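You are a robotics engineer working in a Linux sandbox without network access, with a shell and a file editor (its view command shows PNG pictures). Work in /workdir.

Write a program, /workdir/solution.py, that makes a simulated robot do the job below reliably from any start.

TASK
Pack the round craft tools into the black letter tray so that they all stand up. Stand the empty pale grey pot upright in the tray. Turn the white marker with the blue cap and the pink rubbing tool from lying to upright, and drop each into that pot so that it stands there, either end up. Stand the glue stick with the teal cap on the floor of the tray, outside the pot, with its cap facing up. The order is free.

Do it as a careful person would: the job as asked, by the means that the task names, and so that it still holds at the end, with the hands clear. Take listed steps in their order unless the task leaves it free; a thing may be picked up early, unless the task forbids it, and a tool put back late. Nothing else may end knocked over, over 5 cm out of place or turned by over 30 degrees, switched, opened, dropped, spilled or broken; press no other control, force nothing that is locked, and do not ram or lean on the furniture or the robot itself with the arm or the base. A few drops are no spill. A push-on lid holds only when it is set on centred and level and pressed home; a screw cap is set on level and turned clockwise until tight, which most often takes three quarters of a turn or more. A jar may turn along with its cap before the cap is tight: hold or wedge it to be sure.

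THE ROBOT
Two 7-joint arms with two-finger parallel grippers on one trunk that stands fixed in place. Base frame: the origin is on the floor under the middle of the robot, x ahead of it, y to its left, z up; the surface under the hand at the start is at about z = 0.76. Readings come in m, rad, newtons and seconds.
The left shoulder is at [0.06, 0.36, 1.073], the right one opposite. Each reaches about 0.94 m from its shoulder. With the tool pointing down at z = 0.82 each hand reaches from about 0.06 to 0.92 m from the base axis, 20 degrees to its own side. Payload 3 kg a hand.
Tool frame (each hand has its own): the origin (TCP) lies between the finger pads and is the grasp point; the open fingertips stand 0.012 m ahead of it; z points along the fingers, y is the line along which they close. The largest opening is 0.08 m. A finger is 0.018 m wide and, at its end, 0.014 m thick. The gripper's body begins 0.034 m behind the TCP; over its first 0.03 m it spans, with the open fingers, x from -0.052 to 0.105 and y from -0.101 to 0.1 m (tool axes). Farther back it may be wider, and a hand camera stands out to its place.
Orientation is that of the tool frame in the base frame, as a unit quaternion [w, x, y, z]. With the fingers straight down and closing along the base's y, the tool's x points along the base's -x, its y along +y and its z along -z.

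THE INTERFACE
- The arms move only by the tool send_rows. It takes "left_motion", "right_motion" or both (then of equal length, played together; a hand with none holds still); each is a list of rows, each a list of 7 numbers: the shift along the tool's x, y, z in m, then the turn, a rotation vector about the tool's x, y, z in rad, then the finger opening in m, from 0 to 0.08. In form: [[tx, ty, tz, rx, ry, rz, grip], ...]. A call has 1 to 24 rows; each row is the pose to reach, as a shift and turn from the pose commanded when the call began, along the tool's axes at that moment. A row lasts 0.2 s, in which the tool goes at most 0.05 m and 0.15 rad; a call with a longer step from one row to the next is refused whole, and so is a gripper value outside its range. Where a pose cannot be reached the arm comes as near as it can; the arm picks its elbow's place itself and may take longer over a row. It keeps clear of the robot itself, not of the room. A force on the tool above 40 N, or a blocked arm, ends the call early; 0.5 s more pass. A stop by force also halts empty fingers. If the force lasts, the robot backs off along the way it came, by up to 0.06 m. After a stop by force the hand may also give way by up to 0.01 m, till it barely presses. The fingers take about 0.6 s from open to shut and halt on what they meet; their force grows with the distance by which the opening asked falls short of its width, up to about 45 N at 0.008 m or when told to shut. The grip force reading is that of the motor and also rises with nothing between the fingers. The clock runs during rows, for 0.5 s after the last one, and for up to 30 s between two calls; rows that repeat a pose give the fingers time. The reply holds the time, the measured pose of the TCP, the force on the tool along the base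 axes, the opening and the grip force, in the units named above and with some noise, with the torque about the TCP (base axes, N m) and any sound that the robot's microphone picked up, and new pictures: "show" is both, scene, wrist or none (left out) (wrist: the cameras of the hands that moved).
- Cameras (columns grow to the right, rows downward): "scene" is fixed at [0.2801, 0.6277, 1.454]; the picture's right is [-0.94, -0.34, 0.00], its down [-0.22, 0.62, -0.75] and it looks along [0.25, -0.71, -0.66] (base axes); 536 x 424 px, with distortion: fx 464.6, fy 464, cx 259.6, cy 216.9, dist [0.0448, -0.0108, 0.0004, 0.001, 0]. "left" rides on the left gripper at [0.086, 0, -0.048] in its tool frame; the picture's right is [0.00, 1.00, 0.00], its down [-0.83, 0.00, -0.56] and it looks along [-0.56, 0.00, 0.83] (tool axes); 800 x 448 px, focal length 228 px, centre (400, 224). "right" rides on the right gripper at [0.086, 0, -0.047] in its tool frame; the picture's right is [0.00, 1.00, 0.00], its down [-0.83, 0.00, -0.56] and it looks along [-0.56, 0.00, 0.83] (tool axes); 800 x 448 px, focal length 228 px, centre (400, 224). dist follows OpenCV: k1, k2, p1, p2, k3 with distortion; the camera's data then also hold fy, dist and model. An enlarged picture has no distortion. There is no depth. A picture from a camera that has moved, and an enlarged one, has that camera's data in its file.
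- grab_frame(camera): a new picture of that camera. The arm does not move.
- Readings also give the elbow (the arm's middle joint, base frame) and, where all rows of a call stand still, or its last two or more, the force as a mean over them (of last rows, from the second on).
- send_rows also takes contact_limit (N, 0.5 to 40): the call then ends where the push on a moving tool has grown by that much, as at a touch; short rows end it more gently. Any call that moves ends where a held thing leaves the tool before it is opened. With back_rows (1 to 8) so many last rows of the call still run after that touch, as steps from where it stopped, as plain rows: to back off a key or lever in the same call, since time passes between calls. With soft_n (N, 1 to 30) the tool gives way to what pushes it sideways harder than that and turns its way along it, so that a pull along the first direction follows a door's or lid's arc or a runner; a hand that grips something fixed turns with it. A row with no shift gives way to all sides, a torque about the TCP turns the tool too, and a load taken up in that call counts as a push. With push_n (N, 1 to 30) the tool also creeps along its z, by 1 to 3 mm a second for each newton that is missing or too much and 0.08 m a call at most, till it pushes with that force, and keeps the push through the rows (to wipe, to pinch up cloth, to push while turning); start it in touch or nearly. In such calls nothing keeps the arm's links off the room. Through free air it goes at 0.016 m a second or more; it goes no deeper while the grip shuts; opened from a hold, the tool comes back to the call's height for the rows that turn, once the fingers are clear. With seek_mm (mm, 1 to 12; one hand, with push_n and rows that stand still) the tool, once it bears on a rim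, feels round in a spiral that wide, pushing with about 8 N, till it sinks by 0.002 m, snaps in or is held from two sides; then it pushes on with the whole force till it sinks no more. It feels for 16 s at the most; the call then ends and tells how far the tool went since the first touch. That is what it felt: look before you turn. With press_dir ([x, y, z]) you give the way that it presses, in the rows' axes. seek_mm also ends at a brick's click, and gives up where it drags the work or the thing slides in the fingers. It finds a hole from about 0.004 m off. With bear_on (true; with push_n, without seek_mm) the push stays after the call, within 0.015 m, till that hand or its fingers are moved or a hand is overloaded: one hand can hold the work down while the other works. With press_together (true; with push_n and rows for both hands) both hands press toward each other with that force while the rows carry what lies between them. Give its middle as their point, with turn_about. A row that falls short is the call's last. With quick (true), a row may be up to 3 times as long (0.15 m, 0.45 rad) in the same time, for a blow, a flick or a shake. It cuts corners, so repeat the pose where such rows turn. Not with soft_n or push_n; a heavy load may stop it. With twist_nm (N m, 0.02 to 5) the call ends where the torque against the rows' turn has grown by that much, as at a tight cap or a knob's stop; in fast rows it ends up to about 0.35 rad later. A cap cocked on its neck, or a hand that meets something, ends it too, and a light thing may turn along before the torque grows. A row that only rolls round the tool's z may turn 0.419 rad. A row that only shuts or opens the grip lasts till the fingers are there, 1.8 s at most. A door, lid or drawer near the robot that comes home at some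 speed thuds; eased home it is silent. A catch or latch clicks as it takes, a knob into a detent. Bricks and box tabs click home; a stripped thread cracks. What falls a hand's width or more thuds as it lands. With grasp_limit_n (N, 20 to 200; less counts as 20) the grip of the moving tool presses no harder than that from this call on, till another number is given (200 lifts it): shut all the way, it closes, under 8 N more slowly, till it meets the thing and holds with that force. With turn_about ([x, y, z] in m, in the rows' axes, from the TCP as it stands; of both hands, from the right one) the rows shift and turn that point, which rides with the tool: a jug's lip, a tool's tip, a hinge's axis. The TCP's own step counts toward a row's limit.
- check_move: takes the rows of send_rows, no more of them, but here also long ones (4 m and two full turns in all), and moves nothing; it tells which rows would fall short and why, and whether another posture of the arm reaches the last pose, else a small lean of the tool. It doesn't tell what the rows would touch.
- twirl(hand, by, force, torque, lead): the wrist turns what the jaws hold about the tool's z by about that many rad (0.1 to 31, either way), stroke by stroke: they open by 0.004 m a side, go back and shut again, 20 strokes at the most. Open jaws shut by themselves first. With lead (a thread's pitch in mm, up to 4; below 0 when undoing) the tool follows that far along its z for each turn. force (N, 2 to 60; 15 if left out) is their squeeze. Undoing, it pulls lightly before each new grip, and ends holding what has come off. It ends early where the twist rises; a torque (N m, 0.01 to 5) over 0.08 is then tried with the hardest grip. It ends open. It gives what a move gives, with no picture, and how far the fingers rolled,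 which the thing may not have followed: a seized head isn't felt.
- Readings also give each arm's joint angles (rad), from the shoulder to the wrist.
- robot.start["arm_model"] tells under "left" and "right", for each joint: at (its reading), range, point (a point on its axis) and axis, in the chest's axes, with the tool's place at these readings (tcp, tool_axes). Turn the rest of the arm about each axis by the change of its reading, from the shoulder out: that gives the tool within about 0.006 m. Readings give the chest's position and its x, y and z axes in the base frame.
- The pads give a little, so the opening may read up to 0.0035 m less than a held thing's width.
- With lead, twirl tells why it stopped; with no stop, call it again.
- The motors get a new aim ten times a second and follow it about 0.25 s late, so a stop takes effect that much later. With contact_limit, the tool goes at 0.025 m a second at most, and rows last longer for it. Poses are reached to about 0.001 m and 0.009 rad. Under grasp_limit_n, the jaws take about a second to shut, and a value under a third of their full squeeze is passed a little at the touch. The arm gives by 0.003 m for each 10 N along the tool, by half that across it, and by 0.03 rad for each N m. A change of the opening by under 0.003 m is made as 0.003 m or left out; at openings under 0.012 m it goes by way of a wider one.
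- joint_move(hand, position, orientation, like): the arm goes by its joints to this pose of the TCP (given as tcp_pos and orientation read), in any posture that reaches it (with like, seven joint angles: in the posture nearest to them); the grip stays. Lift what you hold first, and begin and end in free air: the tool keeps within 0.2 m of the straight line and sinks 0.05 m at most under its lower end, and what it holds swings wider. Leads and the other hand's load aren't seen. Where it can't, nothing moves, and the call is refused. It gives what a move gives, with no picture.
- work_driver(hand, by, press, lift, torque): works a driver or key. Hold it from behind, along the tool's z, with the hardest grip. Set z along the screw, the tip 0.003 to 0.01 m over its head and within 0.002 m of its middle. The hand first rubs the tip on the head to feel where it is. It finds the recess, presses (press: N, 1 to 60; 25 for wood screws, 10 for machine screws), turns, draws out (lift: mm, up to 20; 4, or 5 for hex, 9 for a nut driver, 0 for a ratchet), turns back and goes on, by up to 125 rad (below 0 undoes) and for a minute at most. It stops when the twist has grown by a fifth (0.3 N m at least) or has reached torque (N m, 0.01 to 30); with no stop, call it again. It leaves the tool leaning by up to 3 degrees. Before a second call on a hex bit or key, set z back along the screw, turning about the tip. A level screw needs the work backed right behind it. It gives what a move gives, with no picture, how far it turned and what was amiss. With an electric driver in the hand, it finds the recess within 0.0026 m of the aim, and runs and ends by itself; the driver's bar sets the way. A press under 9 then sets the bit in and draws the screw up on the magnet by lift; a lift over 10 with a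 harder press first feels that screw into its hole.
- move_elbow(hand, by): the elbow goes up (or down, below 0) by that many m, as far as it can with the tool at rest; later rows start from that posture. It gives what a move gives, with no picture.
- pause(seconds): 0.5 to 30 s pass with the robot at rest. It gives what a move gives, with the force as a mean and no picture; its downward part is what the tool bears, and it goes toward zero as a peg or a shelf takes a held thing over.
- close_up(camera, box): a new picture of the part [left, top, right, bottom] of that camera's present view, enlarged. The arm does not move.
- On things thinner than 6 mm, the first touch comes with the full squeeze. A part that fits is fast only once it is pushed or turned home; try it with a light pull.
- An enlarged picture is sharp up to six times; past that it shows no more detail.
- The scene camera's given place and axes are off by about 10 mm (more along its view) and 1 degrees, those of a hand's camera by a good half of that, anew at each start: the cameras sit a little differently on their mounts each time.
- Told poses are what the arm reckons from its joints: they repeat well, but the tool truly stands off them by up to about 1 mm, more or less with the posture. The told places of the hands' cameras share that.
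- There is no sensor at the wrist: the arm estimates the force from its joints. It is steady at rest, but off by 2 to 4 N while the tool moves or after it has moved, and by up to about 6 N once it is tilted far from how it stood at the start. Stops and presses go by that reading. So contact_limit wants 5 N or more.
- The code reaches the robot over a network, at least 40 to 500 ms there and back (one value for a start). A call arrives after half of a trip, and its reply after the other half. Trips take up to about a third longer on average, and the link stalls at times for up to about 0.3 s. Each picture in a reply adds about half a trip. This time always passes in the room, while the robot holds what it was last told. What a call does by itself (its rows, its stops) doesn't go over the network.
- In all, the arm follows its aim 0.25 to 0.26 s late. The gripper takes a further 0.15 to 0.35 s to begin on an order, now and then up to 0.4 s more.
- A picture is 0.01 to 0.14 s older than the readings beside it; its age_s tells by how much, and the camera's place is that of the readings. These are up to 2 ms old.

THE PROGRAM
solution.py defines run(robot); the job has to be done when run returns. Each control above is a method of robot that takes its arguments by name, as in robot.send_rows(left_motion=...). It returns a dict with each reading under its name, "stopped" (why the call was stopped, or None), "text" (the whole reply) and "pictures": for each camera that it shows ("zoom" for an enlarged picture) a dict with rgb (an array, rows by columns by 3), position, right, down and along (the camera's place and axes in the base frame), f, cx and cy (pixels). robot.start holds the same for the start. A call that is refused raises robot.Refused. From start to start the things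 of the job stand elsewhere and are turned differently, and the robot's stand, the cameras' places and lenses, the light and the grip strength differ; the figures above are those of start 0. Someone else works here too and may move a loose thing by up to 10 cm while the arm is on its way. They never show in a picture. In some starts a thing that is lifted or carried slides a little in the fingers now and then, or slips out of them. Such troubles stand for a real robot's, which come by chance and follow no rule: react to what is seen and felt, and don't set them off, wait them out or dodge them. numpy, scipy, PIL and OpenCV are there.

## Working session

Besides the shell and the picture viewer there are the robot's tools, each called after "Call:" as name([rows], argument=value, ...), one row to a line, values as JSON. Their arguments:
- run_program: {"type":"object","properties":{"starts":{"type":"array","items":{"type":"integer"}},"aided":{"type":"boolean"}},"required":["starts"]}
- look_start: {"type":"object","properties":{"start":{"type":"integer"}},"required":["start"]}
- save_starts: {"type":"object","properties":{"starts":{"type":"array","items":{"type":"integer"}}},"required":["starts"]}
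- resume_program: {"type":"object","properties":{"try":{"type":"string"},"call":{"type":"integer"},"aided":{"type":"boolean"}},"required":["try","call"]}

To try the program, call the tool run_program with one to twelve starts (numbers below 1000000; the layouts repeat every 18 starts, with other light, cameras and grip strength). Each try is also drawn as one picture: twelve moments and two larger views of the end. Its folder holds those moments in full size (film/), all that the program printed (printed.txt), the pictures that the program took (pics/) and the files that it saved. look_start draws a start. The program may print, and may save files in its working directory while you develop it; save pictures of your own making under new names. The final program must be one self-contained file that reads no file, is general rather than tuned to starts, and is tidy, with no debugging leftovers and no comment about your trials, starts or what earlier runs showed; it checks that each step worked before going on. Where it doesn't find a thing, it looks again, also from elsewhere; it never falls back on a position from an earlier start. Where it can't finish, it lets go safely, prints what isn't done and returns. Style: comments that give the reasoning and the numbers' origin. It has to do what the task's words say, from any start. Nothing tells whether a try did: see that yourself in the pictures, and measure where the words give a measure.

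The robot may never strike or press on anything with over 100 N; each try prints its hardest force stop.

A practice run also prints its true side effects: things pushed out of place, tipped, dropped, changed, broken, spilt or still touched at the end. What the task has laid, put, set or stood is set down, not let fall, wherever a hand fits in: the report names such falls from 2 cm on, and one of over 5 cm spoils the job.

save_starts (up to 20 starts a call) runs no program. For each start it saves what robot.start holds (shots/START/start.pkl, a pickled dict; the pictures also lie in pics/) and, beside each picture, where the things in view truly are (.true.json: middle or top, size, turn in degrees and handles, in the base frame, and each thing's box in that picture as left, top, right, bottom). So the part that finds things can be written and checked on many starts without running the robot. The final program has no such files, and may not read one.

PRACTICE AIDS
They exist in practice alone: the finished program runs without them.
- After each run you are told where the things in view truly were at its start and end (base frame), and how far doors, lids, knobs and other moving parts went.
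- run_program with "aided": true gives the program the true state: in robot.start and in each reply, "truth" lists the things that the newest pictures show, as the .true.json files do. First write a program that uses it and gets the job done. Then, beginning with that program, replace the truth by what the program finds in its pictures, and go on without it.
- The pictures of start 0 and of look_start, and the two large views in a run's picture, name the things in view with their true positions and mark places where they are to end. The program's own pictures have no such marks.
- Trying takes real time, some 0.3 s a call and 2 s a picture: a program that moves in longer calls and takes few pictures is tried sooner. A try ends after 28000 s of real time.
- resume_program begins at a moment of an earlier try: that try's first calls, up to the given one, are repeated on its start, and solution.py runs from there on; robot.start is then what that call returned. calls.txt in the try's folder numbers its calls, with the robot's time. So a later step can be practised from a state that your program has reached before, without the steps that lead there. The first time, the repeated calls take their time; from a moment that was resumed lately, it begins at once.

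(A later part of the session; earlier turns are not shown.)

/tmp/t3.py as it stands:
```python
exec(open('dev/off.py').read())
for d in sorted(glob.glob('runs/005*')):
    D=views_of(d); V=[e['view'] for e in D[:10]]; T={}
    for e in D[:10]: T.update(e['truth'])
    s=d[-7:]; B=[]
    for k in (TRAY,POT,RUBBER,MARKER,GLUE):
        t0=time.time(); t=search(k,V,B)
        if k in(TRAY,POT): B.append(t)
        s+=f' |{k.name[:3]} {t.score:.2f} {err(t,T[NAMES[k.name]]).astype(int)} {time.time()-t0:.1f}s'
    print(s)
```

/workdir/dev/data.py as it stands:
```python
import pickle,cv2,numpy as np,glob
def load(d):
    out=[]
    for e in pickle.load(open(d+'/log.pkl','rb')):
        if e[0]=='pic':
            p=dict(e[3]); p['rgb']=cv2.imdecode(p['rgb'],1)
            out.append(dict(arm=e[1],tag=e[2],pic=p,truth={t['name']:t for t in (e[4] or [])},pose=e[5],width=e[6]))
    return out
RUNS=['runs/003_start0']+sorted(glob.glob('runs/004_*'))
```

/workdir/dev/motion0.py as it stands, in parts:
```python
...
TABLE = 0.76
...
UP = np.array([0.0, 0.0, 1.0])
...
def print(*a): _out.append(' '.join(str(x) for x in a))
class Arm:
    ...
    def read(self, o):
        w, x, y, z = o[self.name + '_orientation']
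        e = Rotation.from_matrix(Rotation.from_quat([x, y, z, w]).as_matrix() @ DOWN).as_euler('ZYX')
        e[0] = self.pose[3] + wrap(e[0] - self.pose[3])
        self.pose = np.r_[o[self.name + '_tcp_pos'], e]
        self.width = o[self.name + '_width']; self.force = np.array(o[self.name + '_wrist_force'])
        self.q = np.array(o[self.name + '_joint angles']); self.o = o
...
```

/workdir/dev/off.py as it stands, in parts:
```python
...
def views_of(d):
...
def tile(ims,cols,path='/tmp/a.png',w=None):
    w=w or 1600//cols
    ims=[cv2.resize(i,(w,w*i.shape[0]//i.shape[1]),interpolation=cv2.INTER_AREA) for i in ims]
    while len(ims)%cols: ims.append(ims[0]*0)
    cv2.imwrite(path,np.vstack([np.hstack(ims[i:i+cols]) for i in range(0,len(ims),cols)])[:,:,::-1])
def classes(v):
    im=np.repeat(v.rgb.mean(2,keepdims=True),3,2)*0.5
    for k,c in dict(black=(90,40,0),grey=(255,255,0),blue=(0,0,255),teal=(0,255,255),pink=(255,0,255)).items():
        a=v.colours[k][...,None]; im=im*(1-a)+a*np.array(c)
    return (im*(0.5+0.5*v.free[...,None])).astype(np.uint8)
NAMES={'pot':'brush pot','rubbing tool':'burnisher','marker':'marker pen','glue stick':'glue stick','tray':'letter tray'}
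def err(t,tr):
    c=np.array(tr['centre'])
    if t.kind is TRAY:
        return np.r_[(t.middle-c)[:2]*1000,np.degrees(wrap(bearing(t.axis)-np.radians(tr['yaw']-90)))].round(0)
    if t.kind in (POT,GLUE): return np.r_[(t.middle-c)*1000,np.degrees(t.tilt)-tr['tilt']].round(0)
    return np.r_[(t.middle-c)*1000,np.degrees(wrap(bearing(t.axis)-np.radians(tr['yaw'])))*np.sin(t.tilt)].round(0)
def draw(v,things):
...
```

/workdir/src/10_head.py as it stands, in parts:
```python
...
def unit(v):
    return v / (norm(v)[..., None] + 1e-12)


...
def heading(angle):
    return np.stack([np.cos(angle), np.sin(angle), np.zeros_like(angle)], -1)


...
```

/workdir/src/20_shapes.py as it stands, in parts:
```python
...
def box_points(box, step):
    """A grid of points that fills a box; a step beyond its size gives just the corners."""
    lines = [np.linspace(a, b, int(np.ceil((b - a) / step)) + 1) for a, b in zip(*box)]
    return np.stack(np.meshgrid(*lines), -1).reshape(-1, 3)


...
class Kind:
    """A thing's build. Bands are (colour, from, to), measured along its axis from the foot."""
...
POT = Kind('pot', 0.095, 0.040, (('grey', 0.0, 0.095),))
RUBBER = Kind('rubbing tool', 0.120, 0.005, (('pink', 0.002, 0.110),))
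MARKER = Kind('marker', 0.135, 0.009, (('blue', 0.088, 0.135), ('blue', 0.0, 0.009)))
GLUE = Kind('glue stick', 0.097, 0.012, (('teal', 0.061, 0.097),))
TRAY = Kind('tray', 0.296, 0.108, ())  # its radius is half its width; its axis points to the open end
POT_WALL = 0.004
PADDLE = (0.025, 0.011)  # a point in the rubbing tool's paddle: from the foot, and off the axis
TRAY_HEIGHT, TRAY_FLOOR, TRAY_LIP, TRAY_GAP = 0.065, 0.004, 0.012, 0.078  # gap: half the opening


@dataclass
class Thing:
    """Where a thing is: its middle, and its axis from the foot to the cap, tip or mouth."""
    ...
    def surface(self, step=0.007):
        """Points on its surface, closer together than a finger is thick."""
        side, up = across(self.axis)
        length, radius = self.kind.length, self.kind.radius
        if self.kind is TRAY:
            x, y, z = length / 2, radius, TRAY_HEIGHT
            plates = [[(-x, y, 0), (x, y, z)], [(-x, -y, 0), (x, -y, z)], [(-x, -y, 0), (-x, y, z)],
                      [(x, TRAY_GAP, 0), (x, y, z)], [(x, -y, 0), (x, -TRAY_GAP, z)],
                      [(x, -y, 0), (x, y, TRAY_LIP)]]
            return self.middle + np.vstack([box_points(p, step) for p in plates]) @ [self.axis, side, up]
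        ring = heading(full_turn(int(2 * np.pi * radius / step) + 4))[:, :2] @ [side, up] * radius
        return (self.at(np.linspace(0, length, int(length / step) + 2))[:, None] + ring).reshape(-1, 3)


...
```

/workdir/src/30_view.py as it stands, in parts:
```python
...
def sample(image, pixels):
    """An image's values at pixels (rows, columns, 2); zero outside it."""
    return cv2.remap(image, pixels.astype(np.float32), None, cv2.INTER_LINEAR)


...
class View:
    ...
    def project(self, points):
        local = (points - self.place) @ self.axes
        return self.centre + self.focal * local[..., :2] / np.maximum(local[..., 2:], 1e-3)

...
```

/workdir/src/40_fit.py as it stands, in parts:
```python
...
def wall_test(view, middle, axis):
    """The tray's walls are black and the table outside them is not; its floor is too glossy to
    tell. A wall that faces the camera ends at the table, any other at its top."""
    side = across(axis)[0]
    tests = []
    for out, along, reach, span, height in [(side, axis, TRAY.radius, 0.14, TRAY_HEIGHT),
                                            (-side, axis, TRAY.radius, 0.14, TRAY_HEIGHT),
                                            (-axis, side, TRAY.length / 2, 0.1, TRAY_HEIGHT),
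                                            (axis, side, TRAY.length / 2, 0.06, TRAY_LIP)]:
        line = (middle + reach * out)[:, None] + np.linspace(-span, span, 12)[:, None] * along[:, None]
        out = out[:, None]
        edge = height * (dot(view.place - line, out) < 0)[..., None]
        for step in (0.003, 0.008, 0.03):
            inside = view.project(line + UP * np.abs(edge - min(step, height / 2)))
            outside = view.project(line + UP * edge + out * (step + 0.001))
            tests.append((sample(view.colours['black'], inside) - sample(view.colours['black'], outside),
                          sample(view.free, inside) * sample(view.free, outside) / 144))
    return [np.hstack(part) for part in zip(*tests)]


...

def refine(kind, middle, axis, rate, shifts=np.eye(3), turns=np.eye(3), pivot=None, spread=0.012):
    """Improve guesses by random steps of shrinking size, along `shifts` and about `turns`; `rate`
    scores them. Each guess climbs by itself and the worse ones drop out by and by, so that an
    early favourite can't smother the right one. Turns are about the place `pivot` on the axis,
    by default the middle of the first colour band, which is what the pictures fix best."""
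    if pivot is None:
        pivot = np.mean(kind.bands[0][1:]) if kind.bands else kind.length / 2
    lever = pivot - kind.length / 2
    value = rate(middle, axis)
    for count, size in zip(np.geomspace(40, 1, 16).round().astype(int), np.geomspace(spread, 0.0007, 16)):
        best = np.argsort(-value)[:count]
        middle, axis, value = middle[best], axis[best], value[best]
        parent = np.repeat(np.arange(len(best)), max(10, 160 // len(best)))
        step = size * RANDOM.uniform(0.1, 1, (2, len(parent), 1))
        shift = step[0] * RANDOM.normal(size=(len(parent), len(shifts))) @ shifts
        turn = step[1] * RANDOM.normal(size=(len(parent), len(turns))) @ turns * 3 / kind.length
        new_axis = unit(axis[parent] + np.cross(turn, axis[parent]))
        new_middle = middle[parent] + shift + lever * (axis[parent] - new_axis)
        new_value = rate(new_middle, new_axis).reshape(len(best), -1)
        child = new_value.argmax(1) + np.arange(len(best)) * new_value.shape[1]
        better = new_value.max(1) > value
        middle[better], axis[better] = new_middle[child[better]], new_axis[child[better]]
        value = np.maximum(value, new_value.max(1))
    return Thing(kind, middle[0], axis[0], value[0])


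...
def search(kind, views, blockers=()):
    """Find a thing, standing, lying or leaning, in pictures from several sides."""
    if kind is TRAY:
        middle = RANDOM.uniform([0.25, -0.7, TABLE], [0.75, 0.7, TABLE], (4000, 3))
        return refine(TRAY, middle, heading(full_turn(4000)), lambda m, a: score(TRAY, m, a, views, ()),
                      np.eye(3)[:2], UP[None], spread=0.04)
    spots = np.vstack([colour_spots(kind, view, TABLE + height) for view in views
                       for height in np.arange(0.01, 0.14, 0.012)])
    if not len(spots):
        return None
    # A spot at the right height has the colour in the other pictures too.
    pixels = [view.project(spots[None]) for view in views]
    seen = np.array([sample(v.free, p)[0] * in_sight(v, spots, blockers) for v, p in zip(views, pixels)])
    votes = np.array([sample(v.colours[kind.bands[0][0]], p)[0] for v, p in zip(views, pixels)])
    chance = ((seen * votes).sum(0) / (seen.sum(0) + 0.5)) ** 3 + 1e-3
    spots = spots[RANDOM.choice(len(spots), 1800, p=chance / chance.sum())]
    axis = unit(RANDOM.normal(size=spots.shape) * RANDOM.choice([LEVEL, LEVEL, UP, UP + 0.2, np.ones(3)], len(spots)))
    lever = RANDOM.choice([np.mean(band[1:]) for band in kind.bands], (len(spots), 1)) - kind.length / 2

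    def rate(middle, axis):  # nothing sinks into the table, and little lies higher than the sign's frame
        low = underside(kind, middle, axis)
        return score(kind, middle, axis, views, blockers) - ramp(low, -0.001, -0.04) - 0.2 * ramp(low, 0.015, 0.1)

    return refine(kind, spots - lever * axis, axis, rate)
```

```bash
cd /workdir && python - <<'E'
p='/workdir/src/40_fit.py'; s=open(p).read()
s=s.replace("""    return refine(kind, spots - lever * axis, axis, rate)
""","""    found = refine(kind, spots - lever * axis, axis, rate)
    # End for end the colours fit almost as well, so both ways round get a second, finer climb.
    lever = np.mean(kind.bands[0][1:]) - kind.length / 2
    ways = [(found.middle, found.axis), (found.middle + 2 * lever * found.axis, -found.axis)]
    return max((refine(kind, middle[None], axis[None], rate, spread=0.005, rounds=8) for middle, axis in ways),
               key=lambda thing: thing.score)
""")
s=s.replace("pivot=None, spread=0.012):","pivot=None, spread=0.012, rounds=16):")
s=s.replace("np.geomspace(40, 1, 16).round().astype(int), np.geomspace(spread, 0.0007, 16)","np.geomspace(40, 1, rounds).round().astype(int), np.geomspace(spread, 0.0007, rounds)")
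open(p,'w').write(s)
E
cat > /tmp/t4.py <<'E'
exec(open('dev/off.py').read())
ims=[]
for d in ['runs/005_start11','runs/005_start12','runs/005_start9']:
    D=views_of(d); V=[e['view'] for e in D[:10]]; T={}
    for e in D[:10]: T.update(e['truth'])
    tr=T['letter tray']; t=Thing(TRAY,np.r_[tr['centre'][:2],TABLE],heading(np.radians(tr['yaw']-90)))
    for i in (0,3):
        v=V[i]; c=v.project(t.middle).astype(int); x0=int(np.clip(c[0]-150,0,500)); y0=int(np.clip(c[1]-130,0,188))
        ims.append(draw(v,[t])[y0:y0+260,x0:x0+300])
ims=[cv2.resize(i,None,fx=2,fy=2,interpolation=cv2.INTER_CUBIC) for i in ims]
tile(ims,3,w=600)
E
python /tmp/t4.py
```

```text
(no output)
```

View /tmp/a.png

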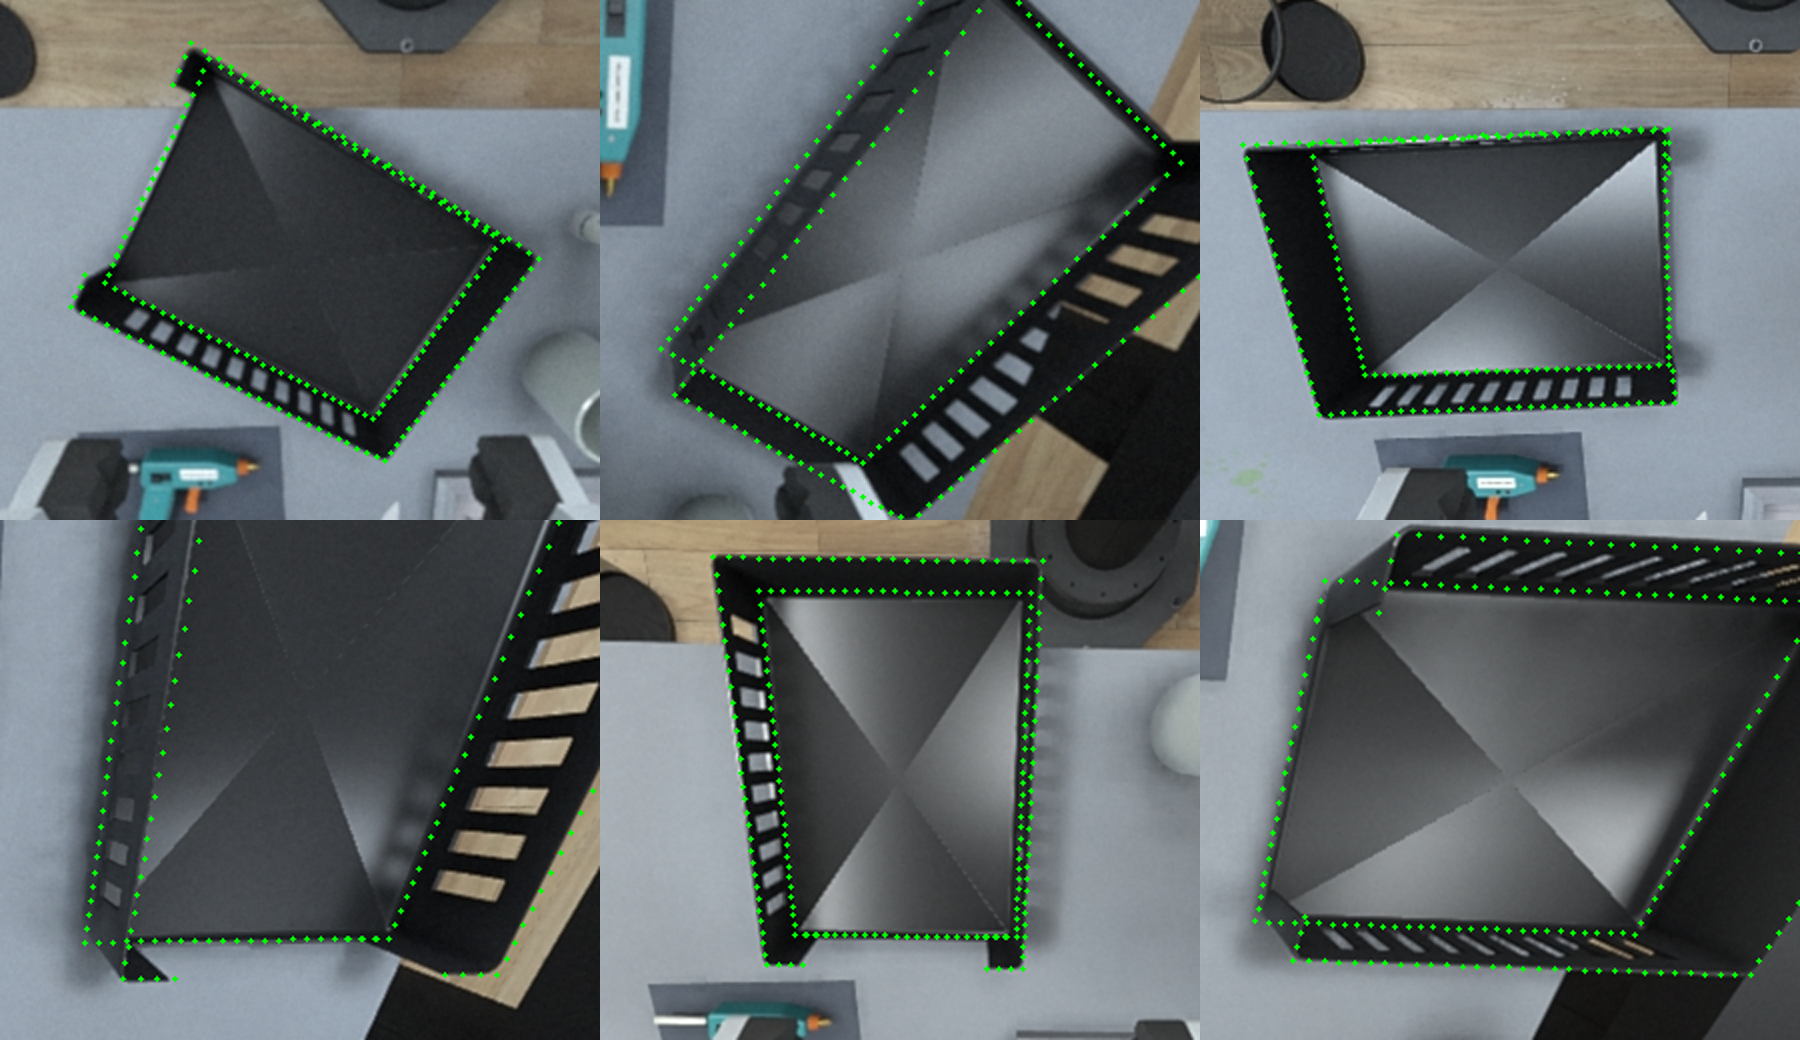

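```bash
cd /workdir && python - <<'E'
p='/workdir/src/40_fit.py'; s=open(p).read()
s=s.replace("""        edge = height * (dot(view.place - line, out) < 0)[..., None]
        for step in (0.003, 0.008, 0.03):
            inside = view.project(line + UP * np.abs(edge - min(step, height / 2)))
            outside = view.project(line + UP * edge + out * (step + 0.001))
""","""        edge = height * (dot(view.place - line, out) < 0)[..., None]
        line, slant = line - TRAY_FLARE * TRAY_HEIGHT * out, UP + TRAY_FLARE * out
        for step in (0.002, 0.007, 0.03):
            inside = view.project(line + slant * np.abs(edge - min(step, height / 2)) - out * 0.001)
            outside = view.project(line + slant * edge + out * step)
""")
open(p,'w').write(s)
p='/workdir/src/20_shapes.py'; s=open(p).read()
s=s.replace("Kind('tray', 0.296, 0.108, ())","Kind('tray', 0.300, 0.110, ())")
s=s.replace("# gap: half the opening\n","# gap: half the opening\nTRAY_FLARE = 0.08  # the walls lean out by this much for each metre of height\n")
s=s.replace("""            return self.middle + np.vstack([box_points(p, step) for p in plates]) @ [self.axis, side, up]
""","""            points = np.vstack([box_points(plate, step) for plate in plates])
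            points[:, :2] *= 1 - (0.0015 + TRAY_FLARE * (z - points[:, 2:])) / [x, y]  # mid-wall
            return self.middle + points @ [self.axis, side, up]
""")
open(p,'w').write(s)
E
python /tmp/t3.py
cat > /tmp/t5.py <<'E'
exec(open('dev/off.py').read())
ims=[]
for d in sorted(glob.glob('runs/005*')):
    D=views_of(d)
    idx=[i for i,e in enumerate(D) if e['tag']=='around' and D[i-1]['tag']!='around']
    for i in idx:
        E=D[i:i+3]; V=[e['view'] for e in E]; T={}
        for e in E: T.update(e['truth'])
        s=d[-2:]+f' {i}'; B=[]; F=[]; bad=0
        for k in (TRAY,POT,RUBBER,MARKER,GLUE):
            t=search(k,V,B)
            if k in(TRAY,POT) and t and t.score>0.3: B.append(t)
            if t is None: s+=f' |{k.name[:3]} none'; continue
            F.append(t); tr=T.get(NAMES[k.name])
            if not tr: s+=f' |{k.name[:3]} {t.score:.2f} unseen'; continue
            e=err(t,tr).astype(int); ok=np.abs(e).max()<(8 if k is RUBBER else 4); bad+=not ok
            s+=f' |{k.name[:3]} {t.score:.2f}'+('' if ok else f" {e} t{tr['tilt']} z{tr['centre'][2]}")
        print(s)
        if bad: ims+=[draw(v,F) for v in V]
pickle.dump(ims,open('/tmp/ims.pkl','wb'))
E
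python /tmp/t5.py
```

```text
start10 |tra 0.50 [7 1 0] 2.0s |pot 0.59 [-1 -1  0  0] 1.5s |rub 0.72 [-3  4  0 -2] 1.1s |mar 0.65 [-1  0 -1  0] 2.8s |glu 0.58 [-1 -1  0  1] 2.0s
start11 |tra 0.47 [-1  2 -1] 1.7s |pot 0.61 [0 0 0 0] 1.5s |rub 0.66 [-2  4 -2 -2] 1.2s |mar 0.60 [ 2  1 -1  0] 3.1s |glu 0.57 [1 0 0 0] 2.1s
start12 |tra 0.62 [3 0 1] 1.8s |pot 0.57 [ 0 -1  1  0] 1.5s |rub 0.73 [  0   5   0 177] 1.2s |mar 0.61 [-1  0  1 -1] 2.9s |glu 0.62 [1 0 0 0] 2.0s
start13 |tra 0.53 [ 0 -1  0] 1.8s |pot 0.68 [-1 -1  1  1] 1.3s |rub 0.77 [-1  4  0 -2] 1.1s |mar 0.68 [1 0 0 0] 3.0s |glu 0.64 [ 0 -1  0  1] 2.0s
start15 |tra 0.56 [ 0 -1  0] 1.8s |pot 0.64 [-1  0  0  1] 1.5s |rub 0.72 [  0   5  -1 177] 1.2s |mar 0.65 [ 0  2  0 -1] 3.0s |glu 0.64 [0 0 0 0] 2.0s
_start7 |tra 0.58 [2 1 0] 1.8s |pot 0.64 [1 0 0 1] 1.5s |rub 0.73 [-2  4 -1 -2] 1.1s |mar 0.69 [1 1 0 0] 2.7s |glu 0.63 [0 0 0 1] 1.8s
_start8 |tra 0.56 [2 0 1] 1.6s |pot 0.59 [0 0 0 0] 1.4s |rub 0.74 [-2  4 -1 -1] 1.1s |mar 0.60 [ 1  0 -1 -1] 2.7s |glu 0.63 [1 0 0 1] 1.8s
_start9 |tra 0.58 [ 0 -2  0] 1.6s |pot 0.63 [-1 -1  1  0] 1.3s |rub 0.76 [-1  4 -1 -2] 1.1s |mar 0.67 [ 0 -2 -1 -1] 2.8s |glu 0.62 [-1  0  0  1] 1.8s
10 15 |tra 0.57 |pot 0.61 |rub 0.59 |mar 0.64 |glu 0.61 [-3  1  2 11] t0 z0.808
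10 23 |tra 0.57 |pot 0.60 |rub 0.48 [ -58  -76   43 -113] t3 z0.772 |mar 0.49 [-4 -6  4  2] t0 z0.769 |glu 0.77
10 31 |tra 0.44 [ 5 -1  0] t0 z0.792 |pot 0.59 |rub 0.74 |mar 0.64 |glu 0.54
11 15 |tra 0.55 |pot 0.66 |rub 0.60 |mar 0.54 |glu 0.61 [1 1 1 6] t0 z0.808
11 22 |tra 0.38 |pot 0.59 |rub 0.67 [ -3   3   1 176] t3 z0.772 |mar 0.63 |glu 0.77
11 30 |tra 0.41 |pot 0.63 |rub 0.62 [  2  -4  -6 179] t90 z0.771 |mar 0.58 [ 5 -3  3 -3] t0 z0.769 |glu 0.76
11 38 |tra 0.34 [-14   8   2] t0 z0.792 |pot 0.68 |rub 0.68 [  2  -4  -4 178] t90 z0.771 |mar 0.58 [ 1 -1  5 -1] t36 z0.774 |glu 0.74
12 15 |tra 0.53 [4 1 1] t0 z0.792 |pot 0.70 [4 1 0 4] t0 z0.811 |rub 0.44 [-31 -52  35  27] t3 z0.772 |mar 0.25 [   7 -106   39 -100] t0 z0.769 |glu 0.60 [ 0  4  3 17] t0 z0.808
12 23 |tra 0.50 |pot 0.68 |rub 0.42 [-50 -93  48  36] t3 z0.772 |mar 0.23 [ 428 -741   45   47] t0 z0.769 |glu 0.75 [ 2 -1  0 -5] t90 z0.777
12 31 |tra 0.52 |pot 0.65 |rub 0.74 |mar 0.40 [ 10 -11  11  -7] t0 z0.769 |glu 0.47 [14 -4 22 30] t90 z0.777
12 39 |tra 0.55 |pot 0.60 [3 3 0 4] t0 z0.811 |rub 0.70 |mar 0.52 |glu 0.65 [2 0 2 5] t90 z0.777
13 15 |tra 0.61 |pot 0.67 |rub 0.63 |mar 0.60 |glu 0.59
13 23 |tra 0.40 [  10   15 -179] t0 z0.792 |pot 0.72 |rub 0.57 |mar 0.63 |glu 0.61 [ 1 -2  4  4] t0 z0.812
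13 31 |tra 0.56 |pot 0.68 |rub 0.64 |mar 0.56 |glu 0.64
13 39 |tra 0.59 |pot 0.60 |rub 0.57 |mar 0.44 [ 0 -2  2 86] t113 z0.831 |glu 0.62
15 15 |tra 0.55 |pot 0.59 |rub 0.62 [  0   5  -2 177] t3 z0.772 |mar 0.48 |glu 0.65
15 23 |tra 0.54 |pot 0.53 |rub 0.42 [-25 -36  26  21] t3 z0.772 |mar 0.29 |glu 0.62 [ 1 -2  2  4] t0 z0.812
15 31 |tra 0.38 |pot 0.55 |rub 0.65 [  4   2   6 178] t90 z0.766 |mar 0.30 [  4 -16   8  16] t0 z0.769 |glu 0.57
15 39 |tra 0.61 |pot 0.49 |rub 0.65 [  4   2   5 179] t90 z0.766 |mar 0.68 |glu 0.61
t7 15 |tra 0.37 [   7  -47 -180] t0 z0.792 |pot 0.69 |rub 0.62 |mar 0.43 [  26 -121   50  113] t0 z0.769 |glu 0.61
t7 33 |tra 0.51 |pot 0.66 |rub 0.60 [  2   7   0 178] t0 z0.771 |mar 0.69 |glu 0.31 [1007 -799  781  -27] t90 z0.013
t8 15 |tra 0.64 |pot 0.55 |rub 0.52 [  3   8  -1 179] t3 z0.772 |mar 0.34 [  6 -87  46 -77] t0 z0.769 |glu 0.54 [0 1 1 8] t0 z0.808
t8 23 |tra 0.52 [4 0 1] t0 z0.792 |pot 0.55 [ 2 -1  0 -4] t90 z0.804 |rub 0.56 |mar 0.45 [ -38 -115   49 -132] t0 z0.769 |glu 0.74 [ 2 -1  4  7] t90 z0.773
t8 31 |tra 0.54 |pot 0.51 [3 2 1 7] t91 z0.804 |rub 0.74 |mar 0.33 [ 350 -732   52   54] t0 z0.769 |glu 0.56 [18 13 25 35] t90 z0.773
t8 39 |tra 0.46 [4 0 0] t0 z0.792 |pot 0.57 |rub 0.49 [-26  -4  34 160] t177 z0.766 |mar 0.72 [2 1 6 0] t54 z0.772 |glu 0.58 [-1  0 26 30] t90 z0.773
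t9 15 |tra 0.42 [  1 -20   0] t0 z0.792 |pot 0.66 |rub 0.57 |mar 0.61 |glu 0.59 [-1  4  3 18] t0 z0.808
t9 23 |tra 0.52 |pot 0.69 |rub 0.52 |mar 0.58 |glu 0.61 [ 0 -4  3  6] t0 z0.812
t9 31 |tra 0.32 [-23  -3   1] t0 z0.792 |pot 0.70 |rub 0.71 |mar 0.56 |glu 0.54
t9 39 |tra 0.41 [  0 -19   0] t0 z0.792 |pot 0.67 |rub 0.58 |mar 0.70 |glu 0.60
```

```bash
cd /workdir && cat > /tmp/t6.py <<'E'
exec(open('dev/off.py').read())
ims=[]
for d,i in [('runs/005_start9',31),('runs/005_start7',15),('runs/005_start11',38)]:
    D=views_of(d)
    for e in D[i:i+3]: ims.append(e['view'].rgb)
    ims.append(classes(D[i]['view']))
tile(ims,4,w=480)
ims=[]
for d,i in [('runs/005_start12',0),('runs/005_start15',0),('runs/005_start11',30),('runs/005_start15',31),('runs/005_start7',33),('runs/005_start12',31)]:
    D=views_of(d); V=[e['view'] for e in D[i:i+(3 if i else 10)]]
    t=search(RUBBER,V); row=[]
    for v in (V if i else [V[1],V[4],V[9]]):
        side=unit(np.cross(t.axis,v.place-t.middle))
        P=t.at(np.arange(-.015,.135,.0004))[None]+np.arange(-.024,.024,.0004)[:,None,None]*side
        a=sample(v.rgb,v.project(P)); b=sample(classes(v),v.project(P))
        for im in (a,b):
            for s in (0,.025,.11): cv2.line(im,(int((s+.015)/.0004),0),(int((s+.015)/.0004),200),(0,255,0))
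            for s in (-.011,0,.011): cv2.line(im,(0,int((s+.024)/.0004)),(400,int((s+.024)/.0004)),(0,255,0))
        row+=[a,b][:1+(len(row)<3)]
    ims.append(np.hstack(row))
cv2.imwrite('/tmp/b.png',np.vstack(ims)[:,:,::-1])
E
python /tmp/t6.py
```

```text
(no output)
```

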